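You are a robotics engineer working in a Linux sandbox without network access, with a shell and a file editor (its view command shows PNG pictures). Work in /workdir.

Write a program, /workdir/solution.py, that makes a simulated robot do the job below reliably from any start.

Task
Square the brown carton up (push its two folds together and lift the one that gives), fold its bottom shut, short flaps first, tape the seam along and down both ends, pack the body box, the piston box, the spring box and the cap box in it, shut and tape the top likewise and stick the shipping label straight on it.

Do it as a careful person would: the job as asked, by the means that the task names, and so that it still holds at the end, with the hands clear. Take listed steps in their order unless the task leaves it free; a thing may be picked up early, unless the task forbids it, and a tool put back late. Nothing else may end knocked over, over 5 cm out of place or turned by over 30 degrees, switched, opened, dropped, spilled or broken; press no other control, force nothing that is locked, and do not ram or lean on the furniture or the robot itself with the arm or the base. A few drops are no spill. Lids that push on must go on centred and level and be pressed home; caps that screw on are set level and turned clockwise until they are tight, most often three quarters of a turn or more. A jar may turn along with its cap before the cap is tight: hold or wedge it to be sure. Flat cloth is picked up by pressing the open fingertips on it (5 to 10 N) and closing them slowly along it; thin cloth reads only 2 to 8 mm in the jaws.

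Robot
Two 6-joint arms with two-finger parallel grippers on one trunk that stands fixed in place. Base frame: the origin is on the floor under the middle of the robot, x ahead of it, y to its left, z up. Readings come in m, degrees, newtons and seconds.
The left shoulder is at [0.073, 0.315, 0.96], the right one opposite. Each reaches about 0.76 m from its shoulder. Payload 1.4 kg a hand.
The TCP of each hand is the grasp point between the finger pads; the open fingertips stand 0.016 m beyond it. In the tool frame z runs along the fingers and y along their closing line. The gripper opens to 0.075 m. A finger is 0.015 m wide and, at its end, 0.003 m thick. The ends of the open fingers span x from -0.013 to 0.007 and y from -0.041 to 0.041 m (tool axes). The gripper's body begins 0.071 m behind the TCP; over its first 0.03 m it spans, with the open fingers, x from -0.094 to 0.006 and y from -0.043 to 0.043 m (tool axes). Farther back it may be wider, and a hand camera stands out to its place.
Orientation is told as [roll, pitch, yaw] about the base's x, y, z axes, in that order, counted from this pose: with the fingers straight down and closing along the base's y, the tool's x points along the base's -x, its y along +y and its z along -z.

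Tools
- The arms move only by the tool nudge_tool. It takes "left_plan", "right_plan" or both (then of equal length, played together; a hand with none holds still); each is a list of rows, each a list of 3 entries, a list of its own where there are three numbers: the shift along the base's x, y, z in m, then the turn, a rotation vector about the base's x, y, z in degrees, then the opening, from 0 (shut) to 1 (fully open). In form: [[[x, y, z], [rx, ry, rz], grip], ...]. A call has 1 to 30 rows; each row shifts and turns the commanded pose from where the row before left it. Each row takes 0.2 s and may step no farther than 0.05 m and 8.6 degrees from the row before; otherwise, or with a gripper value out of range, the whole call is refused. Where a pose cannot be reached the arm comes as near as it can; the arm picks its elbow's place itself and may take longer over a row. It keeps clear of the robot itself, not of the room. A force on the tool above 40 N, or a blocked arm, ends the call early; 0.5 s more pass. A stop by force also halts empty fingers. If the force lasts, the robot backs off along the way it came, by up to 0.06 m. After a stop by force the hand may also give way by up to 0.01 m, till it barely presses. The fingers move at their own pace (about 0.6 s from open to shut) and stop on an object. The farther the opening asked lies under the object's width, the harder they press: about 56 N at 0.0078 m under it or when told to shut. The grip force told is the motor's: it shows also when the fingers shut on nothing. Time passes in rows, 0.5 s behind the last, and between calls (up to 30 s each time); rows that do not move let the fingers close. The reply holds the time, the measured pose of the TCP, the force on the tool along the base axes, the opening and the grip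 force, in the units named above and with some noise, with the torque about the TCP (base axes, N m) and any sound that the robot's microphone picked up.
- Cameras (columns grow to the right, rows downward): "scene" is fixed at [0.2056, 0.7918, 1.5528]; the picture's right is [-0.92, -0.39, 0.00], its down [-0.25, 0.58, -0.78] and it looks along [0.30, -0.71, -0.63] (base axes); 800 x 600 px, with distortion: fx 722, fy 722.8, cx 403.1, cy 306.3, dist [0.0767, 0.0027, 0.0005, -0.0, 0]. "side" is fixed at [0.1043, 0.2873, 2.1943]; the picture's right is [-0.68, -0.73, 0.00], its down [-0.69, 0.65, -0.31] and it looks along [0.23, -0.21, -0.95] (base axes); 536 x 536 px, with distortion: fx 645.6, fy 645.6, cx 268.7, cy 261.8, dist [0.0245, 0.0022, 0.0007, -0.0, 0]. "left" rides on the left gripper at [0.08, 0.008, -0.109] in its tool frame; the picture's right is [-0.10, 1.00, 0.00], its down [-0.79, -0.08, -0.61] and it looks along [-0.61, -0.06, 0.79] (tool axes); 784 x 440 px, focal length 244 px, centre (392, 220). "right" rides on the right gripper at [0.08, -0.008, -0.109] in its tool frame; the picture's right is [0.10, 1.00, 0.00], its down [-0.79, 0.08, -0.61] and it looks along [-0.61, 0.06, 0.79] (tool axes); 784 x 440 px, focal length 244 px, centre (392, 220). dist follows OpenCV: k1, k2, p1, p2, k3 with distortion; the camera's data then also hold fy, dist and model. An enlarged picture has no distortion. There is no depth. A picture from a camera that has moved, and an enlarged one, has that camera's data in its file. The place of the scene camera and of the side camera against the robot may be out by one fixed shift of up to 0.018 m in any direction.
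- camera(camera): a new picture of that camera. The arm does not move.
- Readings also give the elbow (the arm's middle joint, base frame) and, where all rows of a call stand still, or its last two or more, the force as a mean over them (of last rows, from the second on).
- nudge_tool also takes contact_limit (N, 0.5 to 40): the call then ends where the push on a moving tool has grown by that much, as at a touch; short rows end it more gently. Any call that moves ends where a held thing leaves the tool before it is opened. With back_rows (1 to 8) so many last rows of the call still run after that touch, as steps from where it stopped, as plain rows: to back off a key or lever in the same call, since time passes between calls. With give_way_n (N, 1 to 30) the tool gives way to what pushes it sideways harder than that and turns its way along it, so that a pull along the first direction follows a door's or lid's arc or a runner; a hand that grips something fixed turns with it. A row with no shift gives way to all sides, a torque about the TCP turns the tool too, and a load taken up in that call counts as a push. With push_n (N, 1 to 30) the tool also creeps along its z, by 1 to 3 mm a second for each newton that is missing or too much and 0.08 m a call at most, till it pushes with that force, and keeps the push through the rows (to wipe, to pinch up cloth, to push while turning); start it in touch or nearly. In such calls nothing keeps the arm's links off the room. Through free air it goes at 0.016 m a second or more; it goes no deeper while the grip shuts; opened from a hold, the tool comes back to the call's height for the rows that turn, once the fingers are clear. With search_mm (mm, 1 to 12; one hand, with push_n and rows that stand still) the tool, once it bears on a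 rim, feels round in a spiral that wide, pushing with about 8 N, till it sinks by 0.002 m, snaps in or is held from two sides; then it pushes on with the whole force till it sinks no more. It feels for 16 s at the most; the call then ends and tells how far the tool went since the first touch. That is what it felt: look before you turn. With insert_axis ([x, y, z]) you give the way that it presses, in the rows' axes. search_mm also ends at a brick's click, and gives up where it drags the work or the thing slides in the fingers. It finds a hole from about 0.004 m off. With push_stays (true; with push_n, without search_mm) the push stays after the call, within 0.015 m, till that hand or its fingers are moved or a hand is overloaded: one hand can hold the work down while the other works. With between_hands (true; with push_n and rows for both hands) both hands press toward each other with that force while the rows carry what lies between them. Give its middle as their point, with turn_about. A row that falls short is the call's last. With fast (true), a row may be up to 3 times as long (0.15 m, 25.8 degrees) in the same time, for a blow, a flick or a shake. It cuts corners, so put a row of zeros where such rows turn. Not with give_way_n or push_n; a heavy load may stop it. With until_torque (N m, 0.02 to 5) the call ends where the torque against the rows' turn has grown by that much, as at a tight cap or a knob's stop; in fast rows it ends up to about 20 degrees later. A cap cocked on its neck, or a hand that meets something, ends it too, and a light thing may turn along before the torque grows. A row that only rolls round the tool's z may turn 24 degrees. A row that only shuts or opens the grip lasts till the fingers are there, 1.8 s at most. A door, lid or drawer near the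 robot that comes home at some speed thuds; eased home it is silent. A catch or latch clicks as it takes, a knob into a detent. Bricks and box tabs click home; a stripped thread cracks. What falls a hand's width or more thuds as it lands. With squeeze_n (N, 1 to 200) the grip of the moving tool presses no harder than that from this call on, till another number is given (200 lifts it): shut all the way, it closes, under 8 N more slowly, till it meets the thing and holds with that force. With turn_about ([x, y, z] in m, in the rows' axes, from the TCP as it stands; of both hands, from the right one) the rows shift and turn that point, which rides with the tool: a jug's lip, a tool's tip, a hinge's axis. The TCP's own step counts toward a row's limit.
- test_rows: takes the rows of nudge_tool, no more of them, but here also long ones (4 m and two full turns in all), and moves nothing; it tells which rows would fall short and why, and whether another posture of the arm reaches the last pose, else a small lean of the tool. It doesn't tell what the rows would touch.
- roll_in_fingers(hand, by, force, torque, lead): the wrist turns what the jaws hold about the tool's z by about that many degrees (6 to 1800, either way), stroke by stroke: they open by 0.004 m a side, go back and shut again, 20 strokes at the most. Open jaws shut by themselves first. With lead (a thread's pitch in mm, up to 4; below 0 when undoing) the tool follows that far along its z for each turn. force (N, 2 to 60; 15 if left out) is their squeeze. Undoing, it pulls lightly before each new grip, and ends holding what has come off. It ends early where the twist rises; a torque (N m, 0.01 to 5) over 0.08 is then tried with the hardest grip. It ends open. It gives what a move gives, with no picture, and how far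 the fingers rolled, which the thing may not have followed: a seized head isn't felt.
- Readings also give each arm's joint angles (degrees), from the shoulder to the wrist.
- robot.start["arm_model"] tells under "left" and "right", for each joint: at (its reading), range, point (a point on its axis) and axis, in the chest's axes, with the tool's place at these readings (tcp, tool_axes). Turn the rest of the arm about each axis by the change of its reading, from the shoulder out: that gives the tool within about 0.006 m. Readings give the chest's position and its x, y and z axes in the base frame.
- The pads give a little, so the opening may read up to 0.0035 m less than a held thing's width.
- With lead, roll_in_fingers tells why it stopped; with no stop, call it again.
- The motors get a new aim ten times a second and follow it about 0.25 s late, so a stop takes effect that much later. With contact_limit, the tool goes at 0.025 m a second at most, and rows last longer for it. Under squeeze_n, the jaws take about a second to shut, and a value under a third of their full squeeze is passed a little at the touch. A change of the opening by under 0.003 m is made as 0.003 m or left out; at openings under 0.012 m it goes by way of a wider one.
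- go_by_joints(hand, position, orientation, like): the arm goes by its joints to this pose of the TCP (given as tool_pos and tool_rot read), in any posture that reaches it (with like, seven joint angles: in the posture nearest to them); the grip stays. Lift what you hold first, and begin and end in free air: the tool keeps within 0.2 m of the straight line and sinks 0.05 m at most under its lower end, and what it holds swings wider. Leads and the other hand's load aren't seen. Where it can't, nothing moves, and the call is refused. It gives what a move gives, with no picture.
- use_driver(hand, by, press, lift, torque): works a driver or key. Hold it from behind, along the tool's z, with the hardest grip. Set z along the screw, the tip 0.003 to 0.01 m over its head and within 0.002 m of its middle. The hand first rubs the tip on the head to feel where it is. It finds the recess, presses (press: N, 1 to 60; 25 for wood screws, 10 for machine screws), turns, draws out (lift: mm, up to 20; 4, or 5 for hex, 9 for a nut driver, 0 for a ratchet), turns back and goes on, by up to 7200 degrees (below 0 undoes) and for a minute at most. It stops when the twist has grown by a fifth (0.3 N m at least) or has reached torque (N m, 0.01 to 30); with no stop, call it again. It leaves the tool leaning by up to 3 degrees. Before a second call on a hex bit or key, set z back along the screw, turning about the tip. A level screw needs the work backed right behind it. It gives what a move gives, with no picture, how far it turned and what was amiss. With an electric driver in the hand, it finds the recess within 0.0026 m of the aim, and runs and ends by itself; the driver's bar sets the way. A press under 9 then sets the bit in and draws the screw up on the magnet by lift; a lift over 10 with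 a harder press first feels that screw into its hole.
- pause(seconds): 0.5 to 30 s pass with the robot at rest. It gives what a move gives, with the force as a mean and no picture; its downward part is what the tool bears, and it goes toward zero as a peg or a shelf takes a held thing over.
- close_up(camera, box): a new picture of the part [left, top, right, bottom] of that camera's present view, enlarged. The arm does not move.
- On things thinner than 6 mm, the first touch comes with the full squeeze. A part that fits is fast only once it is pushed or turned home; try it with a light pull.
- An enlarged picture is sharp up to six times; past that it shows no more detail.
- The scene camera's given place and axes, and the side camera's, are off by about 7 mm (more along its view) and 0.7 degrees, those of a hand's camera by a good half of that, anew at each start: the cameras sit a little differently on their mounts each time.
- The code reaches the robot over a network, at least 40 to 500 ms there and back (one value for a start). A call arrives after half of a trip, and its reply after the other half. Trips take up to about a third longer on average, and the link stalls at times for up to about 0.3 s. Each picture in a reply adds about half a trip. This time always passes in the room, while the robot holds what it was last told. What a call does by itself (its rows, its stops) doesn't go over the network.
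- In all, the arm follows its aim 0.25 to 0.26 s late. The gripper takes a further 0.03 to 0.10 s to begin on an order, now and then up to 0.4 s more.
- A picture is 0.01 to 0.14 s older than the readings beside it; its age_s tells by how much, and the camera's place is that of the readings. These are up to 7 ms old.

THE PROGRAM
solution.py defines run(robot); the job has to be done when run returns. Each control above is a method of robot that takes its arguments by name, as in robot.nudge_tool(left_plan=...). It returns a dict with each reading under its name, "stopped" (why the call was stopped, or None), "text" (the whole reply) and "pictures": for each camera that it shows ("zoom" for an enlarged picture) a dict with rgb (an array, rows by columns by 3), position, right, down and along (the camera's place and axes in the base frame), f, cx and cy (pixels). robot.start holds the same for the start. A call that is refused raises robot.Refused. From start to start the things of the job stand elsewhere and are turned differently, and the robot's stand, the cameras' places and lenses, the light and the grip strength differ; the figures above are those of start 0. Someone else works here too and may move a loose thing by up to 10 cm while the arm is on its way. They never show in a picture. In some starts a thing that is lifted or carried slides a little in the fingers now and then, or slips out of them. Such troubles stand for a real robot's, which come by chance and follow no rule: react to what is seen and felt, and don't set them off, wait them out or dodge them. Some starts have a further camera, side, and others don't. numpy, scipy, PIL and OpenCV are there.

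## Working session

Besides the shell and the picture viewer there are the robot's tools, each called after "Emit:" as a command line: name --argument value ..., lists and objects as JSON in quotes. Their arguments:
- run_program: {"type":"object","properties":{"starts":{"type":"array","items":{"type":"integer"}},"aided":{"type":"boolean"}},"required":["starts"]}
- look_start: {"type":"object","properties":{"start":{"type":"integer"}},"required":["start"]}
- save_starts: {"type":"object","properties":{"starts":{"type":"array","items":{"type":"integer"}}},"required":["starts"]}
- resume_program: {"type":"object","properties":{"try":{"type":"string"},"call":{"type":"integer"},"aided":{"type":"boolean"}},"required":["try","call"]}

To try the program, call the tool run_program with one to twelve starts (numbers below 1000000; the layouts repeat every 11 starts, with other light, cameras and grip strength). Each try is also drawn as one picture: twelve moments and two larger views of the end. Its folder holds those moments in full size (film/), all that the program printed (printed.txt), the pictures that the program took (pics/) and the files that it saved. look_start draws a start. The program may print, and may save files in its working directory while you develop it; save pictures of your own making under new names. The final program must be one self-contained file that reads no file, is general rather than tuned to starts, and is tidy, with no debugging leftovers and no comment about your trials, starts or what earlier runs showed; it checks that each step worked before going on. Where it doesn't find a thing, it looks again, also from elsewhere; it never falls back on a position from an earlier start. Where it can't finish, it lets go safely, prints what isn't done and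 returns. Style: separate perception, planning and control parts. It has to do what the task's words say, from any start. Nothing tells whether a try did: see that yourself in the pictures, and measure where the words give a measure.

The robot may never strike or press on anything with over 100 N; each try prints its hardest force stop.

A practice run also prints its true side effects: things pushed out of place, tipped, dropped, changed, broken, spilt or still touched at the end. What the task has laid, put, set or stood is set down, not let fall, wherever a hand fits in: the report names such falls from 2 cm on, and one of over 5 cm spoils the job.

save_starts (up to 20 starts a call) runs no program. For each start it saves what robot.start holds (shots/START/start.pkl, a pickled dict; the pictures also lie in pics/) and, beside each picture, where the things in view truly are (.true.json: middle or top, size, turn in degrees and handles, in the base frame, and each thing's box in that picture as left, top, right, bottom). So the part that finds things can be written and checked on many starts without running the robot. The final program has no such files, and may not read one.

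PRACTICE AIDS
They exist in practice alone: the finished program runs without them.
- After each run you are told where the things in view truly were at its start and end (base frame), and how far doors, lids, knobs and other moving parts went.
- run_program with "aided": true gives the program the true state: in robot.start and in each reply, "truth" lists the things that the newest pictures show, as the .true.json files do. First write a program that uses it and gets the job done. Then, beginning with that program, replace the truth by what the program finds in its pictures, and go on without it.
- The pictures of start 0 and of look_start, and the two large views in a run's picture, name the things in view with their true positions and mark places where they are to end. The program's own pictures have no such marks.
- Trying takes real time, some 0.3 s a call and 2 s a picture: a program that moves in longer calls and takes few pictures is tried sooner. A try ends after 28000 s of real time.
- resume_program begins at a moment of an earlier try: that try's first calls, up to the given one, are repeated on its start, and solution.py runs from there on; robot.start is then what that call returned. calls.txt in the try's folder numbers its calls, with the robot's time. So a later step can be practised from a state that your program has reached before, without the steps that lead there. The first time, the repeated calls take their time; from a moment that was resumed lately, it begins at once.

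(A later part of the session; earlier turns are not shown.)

```bash
cd /workdir && cat src/steps.py
```

```text
# ---------------------------------------------------------------------------
# Control: the steps of the job
# ---------------------------------------------------------------------------

GUN_WEIGHT, CARTON_WEIGHT, GOODS_WEIGHT = 3.3, 1.0, 1.0
SPRING_BACK, HOLDS = 56.0, 3


class Packer:
    def __init__(self, robot):
        self.arms, self.world = Arms(robot), World()
        self.eyes = Eyes(self.arms, self.world)
        self.stand = self.taping_grasp = self.gun_in_hand = self.seam_hold = None

    # Looking and getting about

    def survey(self):
        """Find all things, and tune the cameras and the arms to each other on them."""
        arms, eyes, views = self.arms, self.eyes, []
        for lookout in LOOKOUTS:
            arms.travel(UNKNOWN_ROOM, **lookout)
            views += eyes.take(*eyes.cameras.fixed, *SIDE)
            missing = eyes.discover(views)
            if not missing:
                break
        else:
            raise Failed('the %s is not to be seen' % missing[0])
        world = self.world
        arms.travel(world.room(), **REST)
        for hand in SIDE:
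            for pose in plan_survey(world, hand, arms.joints(hand), 12):
                arms.travel(world.room(), **{hand: pose})
                views += eyes.take(hand)
            arms.travel(world.room(), **{hand: REST[hand]})
        if not eyes.calibrate(views):
            raise Failed('the pictures do not agree')
        gauge(self)  #DEV

    def find(self, name, *states):
        """See where a thing is; where it does not show, look again from elsewhere."""
        arms, world = self.arms, self.world
        if self.eyes.follow(name, *states):
            return
        arms.travel(world.room(), **REST)
        if self.eyes.follow(name, *states):
            return
        target = world.things()[name].p
        for hand, side in SIDE.items():
            arms.travel(world.room(), **{**REST, hand: plan_look(world.room(), hand, target, target + (-0.14, 0.2 * side, 0.27), arms.shape(hand))})
            if self.eyes.follow(name, *states):
                return
        raise Failed('the %s is not to be seen' % name)

    def close_in(self, name, go, within=0.005):
        """Plan and go near a thing by `go`, and anew if it is then seen elsewhere. Gives what `go` gives."""
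        for _ in range(4):
            before, plan = self.world.things()[name], go()
            goals = dict(self.arms.goal)
            self.find(name)
            distance, angle = before.gap(self.world.things()[name])
            if distance + 0.001 * angle < within and all(goals[hand] is self.arms.goal[hand] for hand in SIDE):
                return plan
            log('   ! moved', name, distance, angle)  #DEV
        raise Failed('the %s does not stay in place' % name)

    def approach(self, grips, **goals):
        """Travel to free poses near the given ones; each goal is a pose and the way to stand off from it."""
        room = self.world.room()
        self.arms.travel(room, **{hand: standing_off(room, hand, *goal, hand_spheres(grips[hand] * FULL_OPENING)) for hand, goal in goals.items()},
                         grips=grips)

    def withdraw(self, **shifts):
        """Take the hands off the work, each about this way."""
        arms, room = self.arms, self.world.room()
        arms.move(**{hand: standing_off(room, hand, arms.goal[hand][0], shift, arms.shape(hand)) for hand, shift in shifts.items()}, step=0.02)

    # The tape gun

    def take_gun(self, grasp):
        arms, world = self.arms, self.world
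        self.close_in('gun', lambda: arms.travel(world.room(), right=(world.gun * grasp).shifted(0.075 * Z), grips={'right': GUN_GRIP}), 0.012)
        hand = world.gun * grasp
        arms.move(right=[hand.shifted(0.05 * Z), hand], step=0.02)
        arms.settle('right', within=0.003)
        arms.set_grip(right=0)
        if not 0.014 < arms.width('right') < 0.03:
            raise Failed('the tape gun is not in the hand')
        self.gun_in_hand = arms.pose('right').inv() * world.gun
        arms.held['right'] = placed(self.gun_in_hand, GUN_SPHERES)
        arms.load['right'] = self.gun_in_hand.p, GUN_WEIGHT
        world.gun = None
        arms.move(right=[arms.pose('right').shifted(0.02 * Z), hand.shifted(0.085 * Z)], step=0.015)

    def put_gun(self, pose):
        arms, world = self.arms, self.world
        hand = pose * self.gun_in_hand.inv()
        arms.travel(world.room(), right=hand.shifted(0.085 * Z))
        arms.move(right=hand.shifted(0.012 * Z), step=0.02)
        arms.settle('right', within=0.004)
        arms.load['right'] = self.gun_in_hand.p, 0.0
        arms.move(right=hand, step=0.005)
        arms.load['right'] = arms.held['right'] = None
        world.gun = pose
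        arms.set_grip(right=GUN_GRIP)
        arms.move(right=hand.shifted(0.075 * Z))
        self.find('gun')

    def turn_gun_round(self):
        """Leave the gun at its stand, where the hand can take it the way round that taping needs."""
        world = self.world
        self.stand, self.taping_grasp = plan_gun_stand(world)
        place, grasp = plan_gun_turn(world, self.taping_grasp)
        self.arms.travel(world.room(), left=REST['left'], grips={'left': 0})
        self.take_gun(grasp)
        self.put_gun(place)
        self.take_gun(self.taping_grasp)
        self.put_gun(self.stand)

    def put_gun_back(self):
        world = self.world
        place, grasp = plan_gun_turn(world, self.taping_grasp)
        self.arms.travel(world.room(), left=REST['left'])
        self.take_gun(self.taping_grasp)
        self.put_gun(place)
        self.take_gun(grasp)
        self.put_gun(world.gun_home)

    # Squaring the carton up

    def drag_blank(self, goal):
        arms, world = self.arms, self.world

        def go():
            plan = Dragging.plan(world, goal)
            arms.travel(world.room(), **{hand: plan.hand(hand, 0, 0.05) for hand in SIDE}, grips={'left': 0, 'right': 0})
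            return plan

        plan = self.close_in('carton', go, 0.01)
        arms.move(**{hand: [plan.hand(hand, 0, 0.005), (plan.hand(hand, 0), -5 * Z)] for hand in SIDE}, step=0.015)
        shares = np.linspace(0, 1, 9)
        ways = {hand: [plan.hand(hand, share) for share in shares] for hand in SIDE}
        arms.move(**{hand: [(b, -5 * Z + 2.2 * (b.p - a.p) / (a.gap(b)[0] + 1e-4)) for a, b in zip(way, way[1:])]
                     for hand, way in ways.items()}, step=0.012)
        here = {hand: arms.pose(hand) for hand in SIDE}
        arms.move(**{hand: [(pose, -3 * Z), pose.shifted(0.05 * Z)] for hand, pose in here.items()})
        world.carton = goal
        self.find('carton')

    def place_blank(self):
        world = self.world
        self.find('carton')
        goal = plan_blank(world)
        for _ in range(4):
            distance, angle = (world.carton * Pose(BLANK_MIDDLE)).gap(goal * Pose(BLANK_MIDDLE))
            log('   blank off', distance, angle)  #DEV
            if distance < 0.009 and angle < 4:
                return
            self.drag_blank(goal)

    def lift_fold(self, plan, openings):
        """Lead the right-hand fold along its arc: pushed toward the other fold at first, then round."""
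        def force(opening):
            radial = rot(Y, -opening) @ X
            return plan.carton.R @ (min(3.0, 0.5 + opening / 14) * cross(radial, Y) - np.interp(opening, (0, 25, 50, 100), (6, 4.5, 2, 0)) * radial)

        self.arms.point['right'] = OUTER_TIP
        self.arms.move(right=[(plan.fold(opening), force(opening)) for opening in openings], step=0.01)
        self.arms.point['right'] = FINGERTIP

    def pin_blank(self, plan, table):
        """Slide the left fingertips over the lower flap's edge till they meet the upper flap, and press the lower one down."""
        arms, height = self.arms, 0.0068
        for _ in range(3):
            inward = plan.carton.R @ Y
            arms.move([arms.pose('left').shifted(0.016 * Z), plan.pin(-0.012, table + 0.02), plan.pin(-0.012, table + height)], step=0.006)
            arms.settle('left')
            arms.move(plan.pin(0.007, table + height), step=0.004)
            ledge = arms.feel_down('left', drift=0.8 * inward)[0] - TABLE_Z - table
            log('   ledge', ledge)  #DEV
            if 0.0018 < ledge < 0.0062 or DRY:
                return arms.move(left=(arms.pose('left'), 2 * inward - 15 * Z))
            height += 0.0015 if ledge < 0.004 else -0.0015
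            arms.move(left=arms.pose('left').shifted(0.004 * Z - 0.01 * inward))
            self.eyes.follow('carton')
            plan.carton = self.world.carton
        raise Failed('the finger does not find the lower flap')

    def open_blank(self):
        arms, world = self.arms, self.world
        beside = vec(0.014, 0, 0)

        def go():
            plan = Squaring.plan(world)
            arms.travel(world.room(), plan.pin(-0.025, 0.06), plan.fold(2, beside + 0.07 * Z), grips={'left': 0, 'right': 1})
            return plan

        plan = self.close_in('carton', go, 0.008)
        plan.carton = world.carton
        arms.move(plan.pin(-0.025, 0.011), plan.fold(2, beside + 0.012 * Z), step=0.015)
        arms.settle('left', 'right', within=0.003)
        arms.point['right'] = OUTER_TIP
        table, plan.floor = np.subtract(arms.feel_down('left', 'right'), TABLE_Z)
        arms.point['right'] = FINGERTIP
        log('   table', table, plan.floor)  #DEV
        arms.move(right=(plan.fold(2, beside), -Z))
        self.pin_blank(plan, table)
        self.eyes.follow('carton')
        plan.carton = world.carton
        arms.move(right=(plan.fold(2), plan.carton.R @ vec(-6, 0, -1.5)), step=0.005)
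        if arms.pose('right').gap(plan.fold(2))[0] > 0.02 and not DRY:
            raise Failed('the blank slides away')
        self.lift_fold(plan, np.linspace(2, 30, 6)[1:])
        self.eyes.follow('carton', (world.carton, 26, {}))
        if world.opening < 8:
            raise Failed('the carton did not open')
        start, last = 30, 138
        for _ in range(3):
            self.lift_fold(plan, np.linspace(start, last, 10)[1:])
            arms.wait(12)
            arms.move(right=[plan.fold(opening) for opening in np.linspace(last, 90, 5)[1:]] + [plan.fold(85, (0.025, 0, 0.01))], step=0.02)
            world.opening = 88
            self.eyes.follow('carton', (world.carton, 65, {}), (world.carton, 40, {}))
            if world.opening > 85:
                break
            start = world.opening - 10
        arms.push(left=-1 * Z)
        arms.move(arms.pose('left').shifted(0.03 * Z).backed(0.04), plan.fold(85, (0.04, 0, 0.05)))
        self.find('carton')

    def square_up(self):
        self.open_blank()

    # Turning the carton over

    def bring(self, x, y, seam, end):
        """Stand the carton here with this end up, if need be by way of other places."""
        world, goal = self.world, standing_pose(x, y, seam, end)
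        kind = FlapCarrying if world.goods else FlapSliding
        anywhere = range(0, 360, 45), [(-0.03, 0.12), (-0.08, 0.08), (-30, 30)]
        legs = []

        def go():
            plan, mark = kind.plan(world, goal, end)
            if mark < 0.25 and 'anywhere' not in legs:
                (plan, mark), leg = kind.plan(world, goal, end, *anywhere), 'anywhere'
                if mark < 0.15 and not world.standing() and 'slide' not in legs:
                    turn = rot(Z, -42 - heading(-end * world.carton.R[:, 1]))
                    handy = Pose(world.carton * BODY_MIDDLE, turn @ world.carton.R) * Pose(-BODY_MIDDLE)
                    slide, slide_mark = FlapSliding.plan(world, handy, end, (0,), [(0, 0.08), (-0.05, 0.06), (-8, 10)])
                    if slide_mark > mark:
                        plan, leg = slide, 'slide'
            else:
                leg = 'direct'
            hand = plan.hand_name
            self.arms.travel(world.room(), **{OTHER[hand]: REST[OTHER[hand]], hand: plan.hand(0, 0, 0.055)}, grips={hand: FLAP_GRIP})
            return plan, leg

        while 'direct' not in legs:
            plan, leg = self.close_in('carton', go, 0.007)
            self.carry_by_flap(plan)
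            legs.append(leg)

    def carry_by_flap(self, plan):
        arms, world, hand = self.arms, self.world, plan.hand_name
        arms.move(**{hand: plan.hand(0, 0)}, step=0.015)
        arms.settle(hand, within=0.002)
        arms.set_grip(**{hand: 0})
        log('   flap grip', arms.width(hand))  #DEV
        arms.load[hand] = plan.grasp.inv().p, CARTON_WEIGHT
        arms.move(**{hand: [plan.hand(share) for share in np.linspace(0, 1, 13)]}, step=0.02)
        arms.settle(hand, within=0.003)
        arms.load[hand] = None
        arms.move(**{hand: plan.hand(1, -0.001)}, step=0.008)
        arms.set_grip(**{hand: FLAP_GRIP})
        arms.move(**{hand: plan.hand(1, 0, 0.05)}, step=0.02)
        world.carton = plan.goal
        self.withdraw(**{hand: -0.025 * plan.hand(1, 0).R[:, 2]})
        self.find('carton')

    def tip_over(self):
        """Lay the carton from its open end on to a short wall."""
        arms, world = self.arms, self.world

        def go():
            plan, _ = Tipping.plan(world)
            left, right, across = plan.hands(0)
            self.approach({'left': 1, 'right': 1}, left=(left, 0.015 * Z + 0.025 * across), right=(right, 0.015 * Z - 0.025 * across))
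            return plan

        def pinch(stages, squeeze=8.0, **pace):
            hands = [plan.hands(*stage) for stage in stages]
            arms.move([(left, -squeeze * across) for left, _, across in hands], [(right, squeeze * across) for _, right, across in hands], **pace)

        plan = self.close_in('carton', go)
        left, right, across = plan.hands(0)
        arms.point = {'left': pad_of(left.R, -across), 'right': pad_of(right.R, across)}
        pinch([(0, 0, 0.008)], 0, step=0.015)
        arms.settle('left', 'right', within=0.002)
        pinch([(0,)], 1.5, step=0.004)
        pinch([(0,)])
        arms.load = {hand: (arms.point[hand], CARTON_WEIGHT / 2) for hand in SIDE}
        for first, last, lift in ((0, 8, 0.0), (8, 30, 0.0), (30, plan.CREST, 0.002), (plan.CREST, 70, 0.002), (70, 90, 0.003)):
            pinch([(tilt, lift) for tilt in np.linspace(first, last, 8)[1:]], step=0.01)
        arms.load = {hand: None for hand in SIDE}
        pinch([(90, -0.005)], step=0.004)
        pinch([(90, -0.003, 0), (90, 0, 0.012)], 0, step=0.008)
        arms.point = {hand: FINGERTIP for hand in SIDE}
        before, world.carton, across = world.carton, plan.body(90) * plan.carton, plan.hands(90)[2]
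        self.withdraw(left=0.015 * Z + 0.02 * across, right=0.015 * Z - 0.02 * across)
        self.find('carton', (before, world.opening, world.flaps))

    # Folding

    def reach_flaps(self, kind, last, **radii):
        """Plan the folding of two flaps and bring the hands to them."""
        arms, world = self.arms, self.world

        def go():
            plan, _ = kind.plan(world, last)
< truncated lines 322-353 >
...goal', goal, 'fold', fold, 'shift', round(1000 * (shift @ axis)), 'strength', strength, 'low', [round(1000 * r[1]) for r in reached.values()])  #DEV
            if fold > goal + 15 and strength < 1.2 and not DRY:
                raise Failed('the fingers miss the flap')
            if fold > plan.last - 5:
                return
        raise Failed('a flap does not fold')

    def fold_short_flaps(self):
        arms, world = self.arms, self.world
        last = 143 if rim_of(world.carton)[1] < 0 else 138
        plan, unfolded = self.reach_flaps(ShortFolding, last), dict(world.flaps)
        self.bend(plan, list(SIDE))
        for k in range(HOLDS):
            if k:
                self.bend(plan, list(SIDE), fold=78)
            arms.wait(3)
            arms.move(*([plan.hand(hand, fold) for fold in np.linspace(last, 68, 5)[1:]] for hand in SIDE), step=0.006)
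        world.flaps.update({upper_flap(world.carton, way): last - SPRING_BACK for way in (X, -X)})
        self.withdraw(left=0.02 * Z, right=0.02 * Z)
        self.find('carton', (world.carton, world.opening, unfolded))

    def fold_long_flaps(self):
        arms, world = self.arms, self.world
        plan = self.reach_flaps(LongFolding, 90, left=LongFolding.BRACE)
        flaps = {hand: upper_flap(world.carton, plan.way(hand)) for hand in SIDE}
        self.bend(plan, ['right'], (plan.hand('left', 8, 0, plan.BRACE), NO_FORCE))
        world.flaps[flaps['right']] = 90
        inward = -plan.rim.R @ plan.way('right')
        arms.push(left=NO_FORCE, right=-8 * Z)
        hook = arms.pose('right')
        hook = hook.shifted((FULL_OPENING - plan.HOOK) / 2 * np.sign(hook.R[:, 1] @ inward) * hook.R[:, 1])
        arms.move((arms.pose('left'), -4 * inward), (hook, 4 * inward - 8 * Z), {'right': plan.HOOK / FULL_OPENING}, step=0.005)
        arms.move(arms.pose('left').shifted(0.006 * inward), (arms.pose('right'), -9 * Z), step=0.012)
        self.eyes.follow('carton')
        plan.rim = rim_of(world.carton)[0]
        arms.move(plan.hand('left', 0, 0.006), step=0.012)
        self.bend(plan, ['left'], (arms.pose('right'), -9 * Z))
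        arms.push(left=-9 * Z, right=-9 * Z)
        world.flaps[flaps['left']] = 90
        self.eyes.follow('carton')
        plan.rim = rim_of(world.carton)[0]
        arms.wait(12)
        arms.move(left=[plan.hand('left', fold, 0.004) for fold in (70, 50, 30)], step=0.015)
        world.flaps[flaps['left']] = 48
        self.eyes.follow('carton')
        plan.rim = rim_of(world.carton)[0]
        self.withdraw(left=plan.rim.R @ (0.02 * plan.way('left') + 0.015 * Z))
        arms.travel(world.room(), left=plan.seam_hand(40, 0.012)[0].shifted(0.015 * Z), grips={'left': SEAM_OPENING / FULL_OPENING})
        extra = {}
        for fold in np.linspace(40, 90, 6):
            pose, push = plan.seam_hand(fold)
            arms.steer({'left': (pose, 6.0 * push * max(0, fold - 52) / 38)}, extra, 4.0)
        self.seam_hold = plan.seam_hand(90)[0]
        arms.move(left=(self.seam_hold, -15 * Z))
        world.flaps.update({upper_flap(world.carton, way): 90 for way in (X, -X, Y, -Y)})
        arms.push(right=NO_FORCE)
        arms.move(right=arms.pose('right').shifted(0.008 * Z - 0.012 * inward))
        self.withdraw(right=0.035 * Z - 0.02 * inward)
        self.eyes.follow('carton')

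    # Packing

    def take_goods(self, name, grasp):
        arms, world = self.arms, self.world
        self.close_in(name, lambda: arms.travel(world.room(), left=(world.goods[name] * grasp).shifted(0.05 * Z), grips={'left': GOODS_WIDE / FULL_OPENING}), 0.012)
        hand = world.goods[name] * grasp
        arms.move(left=[hand.shifted(0.04 * Z), hand], step=0.015)
        arms.settle('left', within=0.002)
        arms.move(grips={'left': 0}, hold=5, squeeze_n=40)
        if not 0.04 < arms.width('left') < 0.054 and not DRY:
            raise Failed('the %s is not in the hand' % name)
        del world.goods[name]
        arms.held['left'], arms.load['left'] = placed(grasp.inv(), GOODS_SPHERES), (grasp.inv().p, GOODS_WEIGHT)
        arms.move(left=hand.shifted(0.055 * Z), step=0.015)

    def leave_goods(self, hand, sink, opening):
        """From this pose, lower the held box on to what is under it and let go."""
        arms = self.arms
        arms.settle('left', within=0.002)
        arms.held['left'] = arms.load['left'] = None
        arms.move(left=hand.shifted(-sink * Z), step=0.005)
        arms.move(grips={'left': opening / FULL_OPENING}, hold=2, squeeze_n=200)

    def pack(self, name, quarter):
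        arms, world = self.arms, self.world
        plan, _ = Packing.plan(world, name, quarter)
        facing, mark = plan_goods_grasp(world, name, plan.hold)
        if mark < 0.2:
            place, grasp = plan_goods_turn(world, name, plan.hold)
            self.take_goods(name, grasp)
            arms.move(left=[(place * grasp).shifted(lift * Z) for lift in (0.055, 0.008)], step=0.02)
            self.leave_goods(arms.goal['left'][0], 0.009, GOODS_WIDE)
            arms.move(left=(place * grasp).shifted(0.05 * Z))
            world.goods[name] = place
            self.find(name)
            facing, mark = plan_goods_grasp(world, name, plan.hold)
        self.take_goods(name, goods_grasp(facing, *plan.hold))
        way = [plan.box(share) * plan.grasp for share in np.linspace(0, 1, 7)]
        arms.travel(world.room(), left=way[0].shifted(0.01 * Z))
        arms.move(left=way[:2], step=0.015)
        arms.settle('left', within=0.002)
        arms.move(left=way[2:], step=0.012)
        self.leave_goods(way[-1], plan.HOVER + 0.002, GOODS_NARROW)
        world.goods[name] = plan.rest
        arms.move(left=way[:0:-1], step=0.02)
        self.eyes.follow(name)
        self.eyes.follow('carton')

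    def pack_all(self):
        self.arms.travel(self.world.room(), right=REST['right'])
        names = sorted(GOODS, key=lambda name: np.linalg.norm(self.world.goods[name].p - arm_base('left')))
        for name, quarter in zip(names, itertools.product((1, -1), repeat=2)):
            self.pack(name, quarter)
        self.world.goods = {}

    # Taping

    def roll(self, plan, *stations, step=0.006, **keys):
        """Lead the roller through stations (place, height, force in the rim's axes). Gives its miss at the last one."""
        way = [(plan.hand(place, height), plan.rim.R @ force) for place, height, force in stations]
        if not self.arms.move(right=way, step=step, **keys):
            raise Failed('the tape gun was stopped')
        place = plan.rim.inv() * self.arms.tip('right')
        miss = place - plan.shift - (stations[-1][0], 0, stations[-1][1])
        plan.shift[1] = np.clip(plan.shift[1] - 0.6 * place[1], -0.01, 0.01)
        log('        roller', 1000 * place, 'shift', 1000 * plan.shift)  #DEV
        if np.linalg.norm(miss) > 0.02 and not DRY:
            raise Failed('the roller has left its way')
        return miss

    def tape_far_end(self, plan):
        """Roll the tape up the far end and on to the top. The roller takes the corner lightly, or it would jump."""
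        arms, wall, top, foot = self.arms, -plan.END, plan.TOP, -plan.DROP
        arms.travel(self.world.room(), right=plan.hand(wall - 0.025, foot + 0.03))
        arms.move(right=plan.hand(wall - 0.012, foot), step=0.015)
        arms.settle('right', within=0.002)
        hold, force = arms.goal['left']
        self.roll(plan, (wall, foot, 2 * X))
        arms.heard('rip')
        for press in (4.5, 6.0):
            plan.shift[0] += self.roll(plan, (wall, foot, press * X), (wall, -0.015, press * X), left=(hold, force - 2 * plan.rim.R[:, 0]))[0]
            if arms.heard('rip') or DRY:
                break
            self.roll(plan, (wall, foot, X))
        else:
            raise Failed('the tape does not take')
        self.roll(plan, (wall, -0.015, 1.5 * X), left=(hold, force))
        self.roll(plan, (wall - 0.002, -0.003, NO_FORCE), (wall, top + 0.003, NO_FORCE), (wall + 0.01, top + 0.008, NO_FORCE), (wall + 0.022, top + 0.006, NO_FORCE))
        arms.settle('right', within=0.002)
        if self.roll(plan, (wall + 0.024, top, -2.5 * Z))[0] < -0.008:
            raise Failed('the roller is not on the top')
        plan.shift[2] += self.roll(plan, (wall + 0.027, top, -5 * Z), (-0.05, top, -6.5 * Z))[2]

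    def tape_near_end(self, plan):
        """Take the roller round the near corner, roll the tape down that end and tip the blade into it."""
        arms, wall, top, foot = self.arms, plan.END, plan.TOP, -plan.DROP
        hold, force = arms.goal['left']
        plan.shift[2] += self.roll(plan, (wall - 0.024, top, -Z))[2]
        self.roll(plan, (wall - 0.01, top + 0.004, -0.5 * Z), (wall + 0.004, top, NO_FORCE), (wall + 0.009, -0.004, NO_FORCE), (wall + 0.009, -0.022, NO_FORCE))
        arms.settle('right', within=0.002)
        plan.shift[0] += self.roll(plan, (wall, -0.022, -2 * X))[0]
        self.roll(plan, (wall, -0.023, -4.5 * X), (wall, -0.04, -4.5 * X), left=(hold, force + 2 * plan.rim.R[:, 0]))
        self.roll(plan, (wall, foot, -4.5 * X))
        arms.heard('snap')
        for tilt in (46, 40, 34, 28):
            arms.move(right=(plan.hand(wall + 0.0004 * (46 - tilt), foot, tilt), -4.5 * plan.rim.R[:, 0]), turn=3)
            log('        tilt', tilt, 1000 * (plan.rim.inv() * arms.tip('right')))  #DEV
            if arms.heard('snap') or DRY:
                break
        else:
            raise Failed('the tape is not cut')
        arms.push(left=force, right=NO_FORCE)
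        arms.move(right=[plan.hand(wall + 0.03, foot, tilt), plan.hand(wall + 0.035, top + 0.025, tilt)], step=0.015)

    def tape_seam(self):
        arms, world = self.arms, self.world
        self.take_gun(self.taping_grasp)
        plan, _ = Taping.plan(world, self.gun_in_hand.inv(), self.seam_hold)
        arms.point['right'] = self.gun_in_hand * ROLLER
        self.tape_far_end(plan)
        arms.push(left=-2 * Z)
        lifted = arms.pose('left').shifted(0.03 * Z)
        arms.move(left=[lifted, plan.steady.shifted(0.03 * Z), plan.steady.shifted(0.004 * Z), (plan.steady, -14 * Z)], grips={'left': 0}, step=0.02)
        for place, press in ((0.0, 6.5), (0.05, 6.0), (plan.END - 0.024, 5.0)):
            self.roll(plan, (place, plan.TOP, -press * Z))
        self.tape_near_end(plan)
        arms.point['right'] = FINGERTIP
        arms.push(left=-1 * Z)
        arms.move(left=arms.pose('left').shifted(0.05 * Z))
        self.put_gun(self.stand)
        self.find('carton')
        self.watch()  #DEV

    # The label

    def take_label(self, plan):
        arms, gap = self.arms, plan.GAP
        arms.move(right=[plan.taking(-0.02, -0.005, gap), plan.taking(0, -0.007, gap)], step=0.008)
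        arms.settle('right')
        tab = [plan.TAB * (Y - rot(X, -slope) @ Y)[1:] for slope in (0.4 * plan.pitches[0], 0.8 * plan.pitches[0], plan.pitches[0])]
        arms.move(right=[plan.taking(*place, gap) for place in tab[:2]], step=0.004)
        arms.move(right=plan.taking(*tab[2]), grips={'right': 0}, step=0.005, hold=3)
        arms.move(right=[plan.taking(0.015, 0.07), plan.taking(0.02, 0.11)], step=0.008)
        arms.held['right'] = np.array([(x, 0, z, 0.02) for x in (-0.02, 0.02) for z in (0.04, 0.07, 0.1)])

    def lay_label(self, plan):
        arms, hanging = self.arms, plan.pitches[1] + 14
        arms.travel(self.world.room(), right=plan.laying(hanging, 0.04))
        arms.move(right=plan.laying(hanging, 0.012), step=0.01)
        arms.settle('right')
        arms.held['right'] = None
        arms.move(right=[plan.laying(slope) for slope in np.linspace(hanging, 0, 6)], step=0.004)
        arms.travel(self.world.room(), left=plan.rub(-0.03, plan.PIN + 0.015, 0.03))
        arms.move(left=[plan.rub(0, plan.PIN, 0.012), plan.rub(0, plan.PIN, 0.003), (plan.rub(0, plan.PIN), -6 * Z)], step=0.008, hold=3)
        freed = plan.laying(0, 0, 0.014)
        arms.move(right=freed, grips={'right': 0.014 / FULL_OPENING}, hold=3)
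        arms.move(right=freed.shifted(plan.goal.R @ vec(0, -0.035, -0.004)), step=0.003)
        arms.move(right=arms.goal['right'][0].shifted(plan.goal.R @ vec(0.03, -0.01, 0.015)))
        arms.travel(self.world.room(), right=REST['right'])

    def press_label(self, plan):
        """Press the label on spot by spot; rubbing would drag the carton along."""
        arms = self.arms
        arms.push(left=NO_FORCE)
        arms.move(left=arms.pose('left').shifted(0.01 * Z))
        for side in (1, -1):
            spots = [(0.02 * side, side * y) for y in np.linspace(0.0475, -0.0475, 6)]
            for spot in spots:
                arms.move(left=[plan.rub(*spot, 0.008), plan.rub(*spot), (plan.rub(*spot), -5 * Z), (plan.rub(*spot), -5 * Z), plan.rub(*spot, 0.008)], step=0.012)
        self.withdraw(left=0.04 * Z)

    def stick_label(self):
        world = self.world

        def go():
            plan = Labelling.plan(world, rim_of(world.carton)[0].shifted(CARD * Z))
            self.arms.travel(world.room(), REST['left'], plan.taking(-0.025, 0.02, plan.GAP), {'left': 0, 'right': plan.GAP / FULL_OPENING})
            return plan

        plan = self.close_in('label', go, 0.008)
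        plan.label = world.label
        log('   label goal', plan.goal.p, heading(plan.goal.R[:, 0]))  #DEV
        self.take_label(plan)
        self.lay_label(plan)
        self.press_label(plan)
        self.look_label()  #DEV

    # The whole job

    def shut_end(self, end):
        self.fold_short_flaps()
        self.mark('short%d' % end)  #DEV
        self.bring(*Taping.place(self.world, self.taping_grasp, end))
        self.mark('turned%d' % end)  #DEV
        self.fold_long_flaps()
        self.mark('long%d' % end)  #DEV
        self.tape_seam()

    def stand_up(self):
        self.bring(*work_place(self.world, -1))

    def turn_over(self):
        self.tip_over()
        self.mark('over')  #DEV
        self.bring(*work_place(self.world, 1))

    def steps(self):
        return [('survey', self.survey), ('gun', self.turn_gun_round), ('blank', self.place_blank), ('square', self.square_up), ('up', self.stand_up),
                ('bottom', lambda: self.shut_end(-1)), ('placed', self.turn_over), ('packed', self.pack_all), ('top', lambda: self.shut_end(1)),
                ('label', self.stick_label), ('home', self.put_gun_back), ('rest', lambda: self.arms.travel(self.world.room(), **REST))]

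    def mark(self, name):  #DEV
        CP[0](name)  #DEV

    def look_label(self):  #DEV
        self.arms.picture('side'); t = T['shipping label']; log('   label', t.get('centre'), t.get('yaw'), t.get('tilt'), t.get('foot_top_z'))  #DEV
        zoom(self.arms, 'scene', np.array(t['centre']), 0.1, 'z%03d' % _N[0])  #DEV

    def watch(self, name=None):  #DEV
        arms = self.arms; t = T.get('red tape gun', {'centre': Z}); g = arms.pose('right') * self.gun_in_hand  #DEV
        zoom(arms, 'scene', self.world.carton * BODY_MIDDLE + 0.07 * Z, 0.17, 'z%03d' % _N[0])  #DEV
```

```bash
cd /workdir && sed -n 318,356p src/steps.py; cat src/control.py
```

```text
        arms, world = self.arms, self.world

        def go():
            plan, _ = kind.plan(world, last)
            self.approach({hand: opening / FULL_OPENING for hand, opening in plan.OPENINGS.items()},
                          **{hand: (plan.hand(hand, 0, 0.008, radii.get(hand)), 0.02 * plan.rim.R @ plan.way(hand)) for hand in SIDE})
            return plan

        plan = self.close_in('carton', go, 0.01)
        plan.rim = rim_of(world.carton)[0]
        arms.move(**{hand: plan.hand(hand, 0, 0.008, radii.get(hand)) for hand in SIDE}, step=0.012)
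        arms.settle('left', 'right', within=0.003)
        return plan

    def bend(self, plan, hands, steady=None, fold=-8):
        """Fold the flaps of these hands, always aiming a little beyond where they have got to.
        `steady` holds the pose and the force of the other hand if that stays; it takes up the push."""
        arms = self.arms
        shift, strength, axis, higher = np.zeros(3), 0.9, plan.rim.R @ plan.AXIS, dict.fromkeys(hands, 0.0)
        for _ in range(40):
            goal = min(fold + 12, plan.last)
            keys = {hand: (plan.hand(hand, goal, 0, plan.radius(goal) + higher[hand]).shifted(shift),
                           strength * np.clip(goal / 20, 0, 1) * plan.push(hand, (fold + goal) / 2)) for hand in hands}
            if steady:
                push = axis @ keys[hands[0]][1]
                keys[OTHER[hands[0]]] = steady[0], steady[1] - push * axis - 0.6 * max(0.0, abs(push) - 4) * Z
            if not arms.move(**keys, hold=15 if strength > 2 else 0):
                break
            if steady:
                shift = axis * (axis @ (arms.touch(OTHER[hands[0]]) - steady[0] * FINGERTIP))
            reached = {hand: plan.reached(hand, arms.touch(hand) - shift) for hand in hands}
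            higher = {hand: np.clip(0.8 * higher[hand] + 0.6 * reached[hand][1], -0.008, 0.012) for hand in hands}
            fold = np.mean([reached[hand][0] for hand in hands])
            strength = np.clip(strength + 0.018 * (goal - fold), 0.5, 2.7)
            if strength > 2.6: spy(arms)  #DEV
            log('        goal', goal, 'fold', fold, 'shift', round(1000 * (shift @ axis)), 'strength', strength, 'low', [round(1000 * r[1]) for r in reached.values()])  #DEV
            if fold > goal + 15 and strength < 1.2 and not DRY:
                raise Failed('the fingers miss the flap')
            if fold > plan.last - 5:


# ---------------------------------------------------------------------------
# Control
# ---------------------------------------------------------------------------

JOINT_DRAG = np.array([0.22, 0.9, 0.45, 0.45, 0.58, 0.42])
NO_FORCE = np.zeros(3)
MAX_GIVE, HIDDEN_GIVE = 0.105, 0.0007


class Failed(Exception):
    """A step of the job did not work."""


class Arms:
    """Moves the two soft arms, aiming off so that they stand where wanted and push as wanted."""

    def __init__(self, robot):
        self.robot = robot
        self.reading = robot.start
        self.offset = {hand: np.zeros(9) for hand in SIDE}
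        self.order = {hand: self._told(hand) for hand in SIDE}
        self.goal = {hand: (self.pose(hand), NO_FORCE) for hand in SIDE}
        self.drag = {hand: np.zeros(6) for hand in SIDE}
        self.trim = {hand: np.zeros(6) for hand in SIDE}
        self.grip = {hand: min(1.0, self.width(hand) / FULL_OPENING) for hand in SIDE}
        self.point = {hand: FINGERTIP for hand in SIDE}
        self.load = {hand: None for hand in SIDE}
        self.held = {hand: None for hand in SIDE}
        self.astray = set()
        self.sounds = ''

    def _told(self, hand):
        return Pose(self.reading[hand + '_tool_pos'], from_rpy(self.reading[hand + '_tool_rot']))

    def joints(self, hand):
        return true_joints(hand, self._told(hand), self.offset[hand])

    def pose(self, hand):
        return forward(hand, self.joints(hand))

    def tip(self, hand):
        return self.pose(hand) * self.point[hand]

    def touch(self, hand):
        """Where the tip of a pushing hand is: the links give a little, which the readings do not show."""
        return self.tip(hand) - HIDDEN_GIVE * self.goal[hand][1]

    def width(self, hand):
        return self.reading[hand + '_width']

    def force(self, hand):
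        return np.array(self.reading[hand + '_force'], float)

    def heard(self, sound):
        """Whether there was this sound since the last time of asking."""
        sounds, self.sounds = self.sounds, ''
        return sound in sounds

    def shape(self, hand):
        return hand_spheres(self.width(hand), self.held[hand])

    def spheres(self, hand):
        return arm_spheres(hand, self.joints(hand), self.shape(hand))

    def _aimed(self, hand, q, step, force):
        """The order under which the arm, arriving by this step, stands at q and pushes with this force."""
        self.drag[hand] = np.clip(self.drag[hand] + step / 0.15, -1, 1)
        slope = jacobian(hand, q, self.point[hand])[:3]
        torque = slope.T @ force
        torque *= MAX_GIVE / max(MAX_GIVE, np.linalg.norm(slope @ (torque / JOINT_STIFFNESS)))
        if self.load[hand] is not None:
            middle, weight = self.load[hand]
            torque = torque + jacobian(hand, q, middle)[2] * weight
        return told_pose(hand, q + np.degrees(torque / JOINT_STIFFNESS) + JOINT_DRAG * self.drag[hand] + self.trim[hand], self.offset[hand])

    def _play(self, ways, grips, hold, **options):
        """Run lists of (joint angles, force), one for each moving hand. Tells whether they ran to the end."""
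        orders = {hand: [] for hand in ways}
        for hand, way in ways.items():
            last = inverse(hand, self.goal[hand][0])[0]
            for q, force in way:
                orders[hand].append(self._aimed(hand, q, q - last, force))
                last = q
            self.goal[hand] = (forward(hand, last), way[-1][1])
            self.grip[hand] = grips.get(hand, self.grip[hand])
        plans = {hand: [] for hand in ways}
        for k in range(len(next(iter(orders.values())))):
            gaps = [self.order[hand].gap(orders[hand][k]) for hand in ways]
            n = max(1, *(math.ceil(max(distance / 0.049, angle / 8.4)) for distance, angle in gaps))
            for hand in ways:
                a, b = self.order[hand], orders[hand][k]
                row = [((b.p - a.p) / n).tolist(), (rotvec(b.R @ a.R.T) / n).tolist(), float(self.grip[hand])]
                plans[hand] += [row] * n
                self.order[hand] = b
        for hand in ways:
            plans[hand] += [[[0.0] * 3, [0.0] * 3, float(self.grip[hand])]] * hold
        for k in range(0, len(next(iter(plans.values()))), 30):
            self.reading = self.robot.nudge_tool(**{hand + '_plan': plans[hand][k:k + 30] for hand in ways}, **options)
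            self.sounds += ''.join(line for line in self.reading['text'].splitlines() if line.startswith('heard'))
            short = 'out of reach' in self.reading['text']
            if self.reading['stopped'] or short:
                for hand in ways:
                    self.order[hand], self.goal[hand] = self._told(hand), (self.pose(hand), NO_FORCE)
                self.astray |= set(ways) if short else set()
                trace(self, ways)  #DEV
                return False
        trace(self, ways)  #DEV
        return True

    def move(self, left=None, right=None, grips=None, step=0.03, turn=6.0, hold=1, **options):
        """Go in straight lines through poses, or (pose, force) pairs; two hands keep in step."""
        grips = grips or {}
        keys = {hand: [key if isinstance(key, tuple) else (key, NO_FORCE) for key in (way if isinstance(way, list) else [way])]
                for hand, way in (('left', left), ('right', right)) if way is not None}
        count = max([len(way) for way in keys.values()] + [1])
        for hand in grips:
            keys.setdefault(hand, [self.goal[hand]])
        keys = {hand: [self.goal[hand]] + way + way[-1:] * (count - len(way)) for hand, way in keys.items()}
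        ways = {hand: [] for hand in keys}
        for k in range(count):
            legs = {hand: way[k:k + 2] for hand, way in keys.items()}
            n = max(1, *(math.ceil(max(*(np.array(a.gap(b)) / (step, turn)), np.linalg.norm(g - f) / 2.5) - 1e-6)
                         for (a, f), (b, g) in legs.values()))
            for hand, ((a, f), (b, g)) in legs.items():
                ways[hand] += [(inverse(hand, a.toward(b, s))[0], f + s * (g - f)) for s in np.arange(1, n + 1) / n]
        return self._play(ways, grips, hold, **options)

    def steer(self, keys, extra, spare):
        """Go to each hand's (pose, expected force), pushing with `extra` besides, and correct that by the miss, up to `spare`."""
        if not self.move(**{hand: (pose, force + extra.get(hand, NO_FORCE)) for hand, (pose, force) in keys.items()}, hold=0):
            raise Failed('an arm was stopped')
        for hand, (pose, _) in keys.items():
            slope = jacobian(hand, self.joints(hand), self.point[hand])[:3]
            give = slope / JOINT_STIFFNESS @ slope.T + 0.001 * np.eye(3)
            force = extra.get(hand, NO_FORCE) + 0.7 * np.linalg.solve(give, pose * self.point[hand] - self.tip(hand))
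            extra[hand] = force * spare / max(spare, np.linalg.norm(force))

    def push(self, hold=1, **forces):
        """Push with these forces from where the hands stand."""
        return self.move(**{hand: (self.pose(hand), force) for hand, force in forces.items()}, hold=hold)

    def feel_down(self, *hands, reach=0.024, drift=NO_FORCE):
        """Lower hands in small steps till each meets something. Gives the heights at which they stand then."""
        free, going = {hand: self.force(hand)[2] for hand in hands}, list(hands)
        for _ in range(round(reach / 0.002)):
            self.move(**{hand: self.goal[hand][0].shifted(0.002 * (drift - Z)) for hand in going}, step=0.001, hold=0)
            going = [hand for hand in going if self.force(hand)[2] < max(free[hand], 0) + 4 and self.pose(hand).p[2] < self.goal[hand][0].p[2] + 0.007]
            if DRY: going = [hand for hand in going if self.tip(hand)[2] > TABLE_Z + 0.001]  #DEV
            if not going:
                return [self.tip(hand)[2] for hand in hands]
        raise Failed('a hand met nothing')

    def settle(self, *hands, within=0.0015):
        """Correct the aim of hands in free air till they stand where they were sent."""
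        for _ in range(3):
            errors = {hand: inverse(hand, self.goal[hand][0])[0] - self.joints(hand) for hand in hands
                      if np.linalg.norm(self.goal[hand][0] * self.point[hand] - self.tip(hand)) > within}
            if not errors:
                return
            for hand, error in errors.items():
                onward = error * self.drag[hand] > 0.05
                self.trim[hand] = np.clip(self.trim[hand] + np.where(onward, error, 0), -1.5, 1.5)
                self.drag[hand] = np.where(np.abs(error) > 0.1, np.sign(error), self.drag[hand])
            self.move(**{hand: self.goal[hand] for hand in errors}, hold=0)

    def set_grip(self, hold=3, **grips):
        return self.move(grips=grips, hold=hold)

    def wait(self, seconds):
        self.reading = self.robot.pause(seconds=seconds)

    def travel(self, room, left=None, right=None, grips=None):
        """Go through free air to these poses, round the room's blocks and each other."""
        grips = grips or {}
        goals = {hand: pose for hand, pose in (('left', left), ('right', right)) if pose is not None}
        for hand in self.astray & set(goals):
            told = self._told(hand)
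            self.reading = self.robot.go_by_joints(hand=hand, position=told.p.tolist(), orientation=to_rpy(told.R).tolist())
            self.order[hand] = told
            self.astray.discard(hand)
        for hand in goals:
            self.trim[hand] = np.zeros(6)
        shapes = {hand: hand_spheres(max(self.width(hand), FULL_OPENING * grips.get(hand, 0)), self.held[hand]) for hand in SIDE}
        options = []
        for turns in itertools.permutations(goals):
            spheres, ways, gap = {hand: self.spheres(hand) for hand in SIDE}, {}, 1.0
            for hand in turns:
                ways[hand], least = route(hand, self.pose(hand), goals[hand], room, shapes[hand], spheres[OTHER[hand]])
                spheres[hand], gap = arm_spheres(hand, ways[hand][-1], shapes[hand]), min(gap, least)
            options.append((gap, ways))
            if gap > 0.012:
                break
        gap, ways = max(options, key=lambda option: option[0])
        if gap < 0.012: log('   !! route gap', round(gap, 3), list(ways))  #DEV
        if gap < -0.01:
            raise Failed('there is no free way for the arms')
        count = max(len(way) for way in ways.values())
        together = {hand: way + way[-1:] * (count - len(way)) for hand, way in ways.items()}
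        legs = [{hand: way} for hand, way in ways.items()]
        if len(ways) == 2 and all(clearance(arm_spheres('left', a, shapes['left']), arm_spheres('right', b, shapes['right'])) > 0.05
                                  for a, b in zip(together['left'], together['right'])):
            legs = [together]
        shutting = {hand: grip for hand, grip in grips.items() if grip < self.grip[hand]}
        opening = {hand: grip for hand, grip in grips.items() if hand not in shutting}
        for leg in legs:
            if not self._play({hand: [(q, NO_FORCE) for q in way] for hand, way in leg.items()}, opening, 1):
                raise Failed('an arm was stopped on its way')
        if shutting:
            self.move(grips=shutting, hold=2)

    def picture(self, camera, box=None):
        reply = self.robot.camera(camera=camera) if box is None else self.robot.close_up(camera=camera, box=[int(v) for v in box])
        seen(self, reply)  #DEV
        return reply['pictures'][camera if box is None else 'zoom']
```

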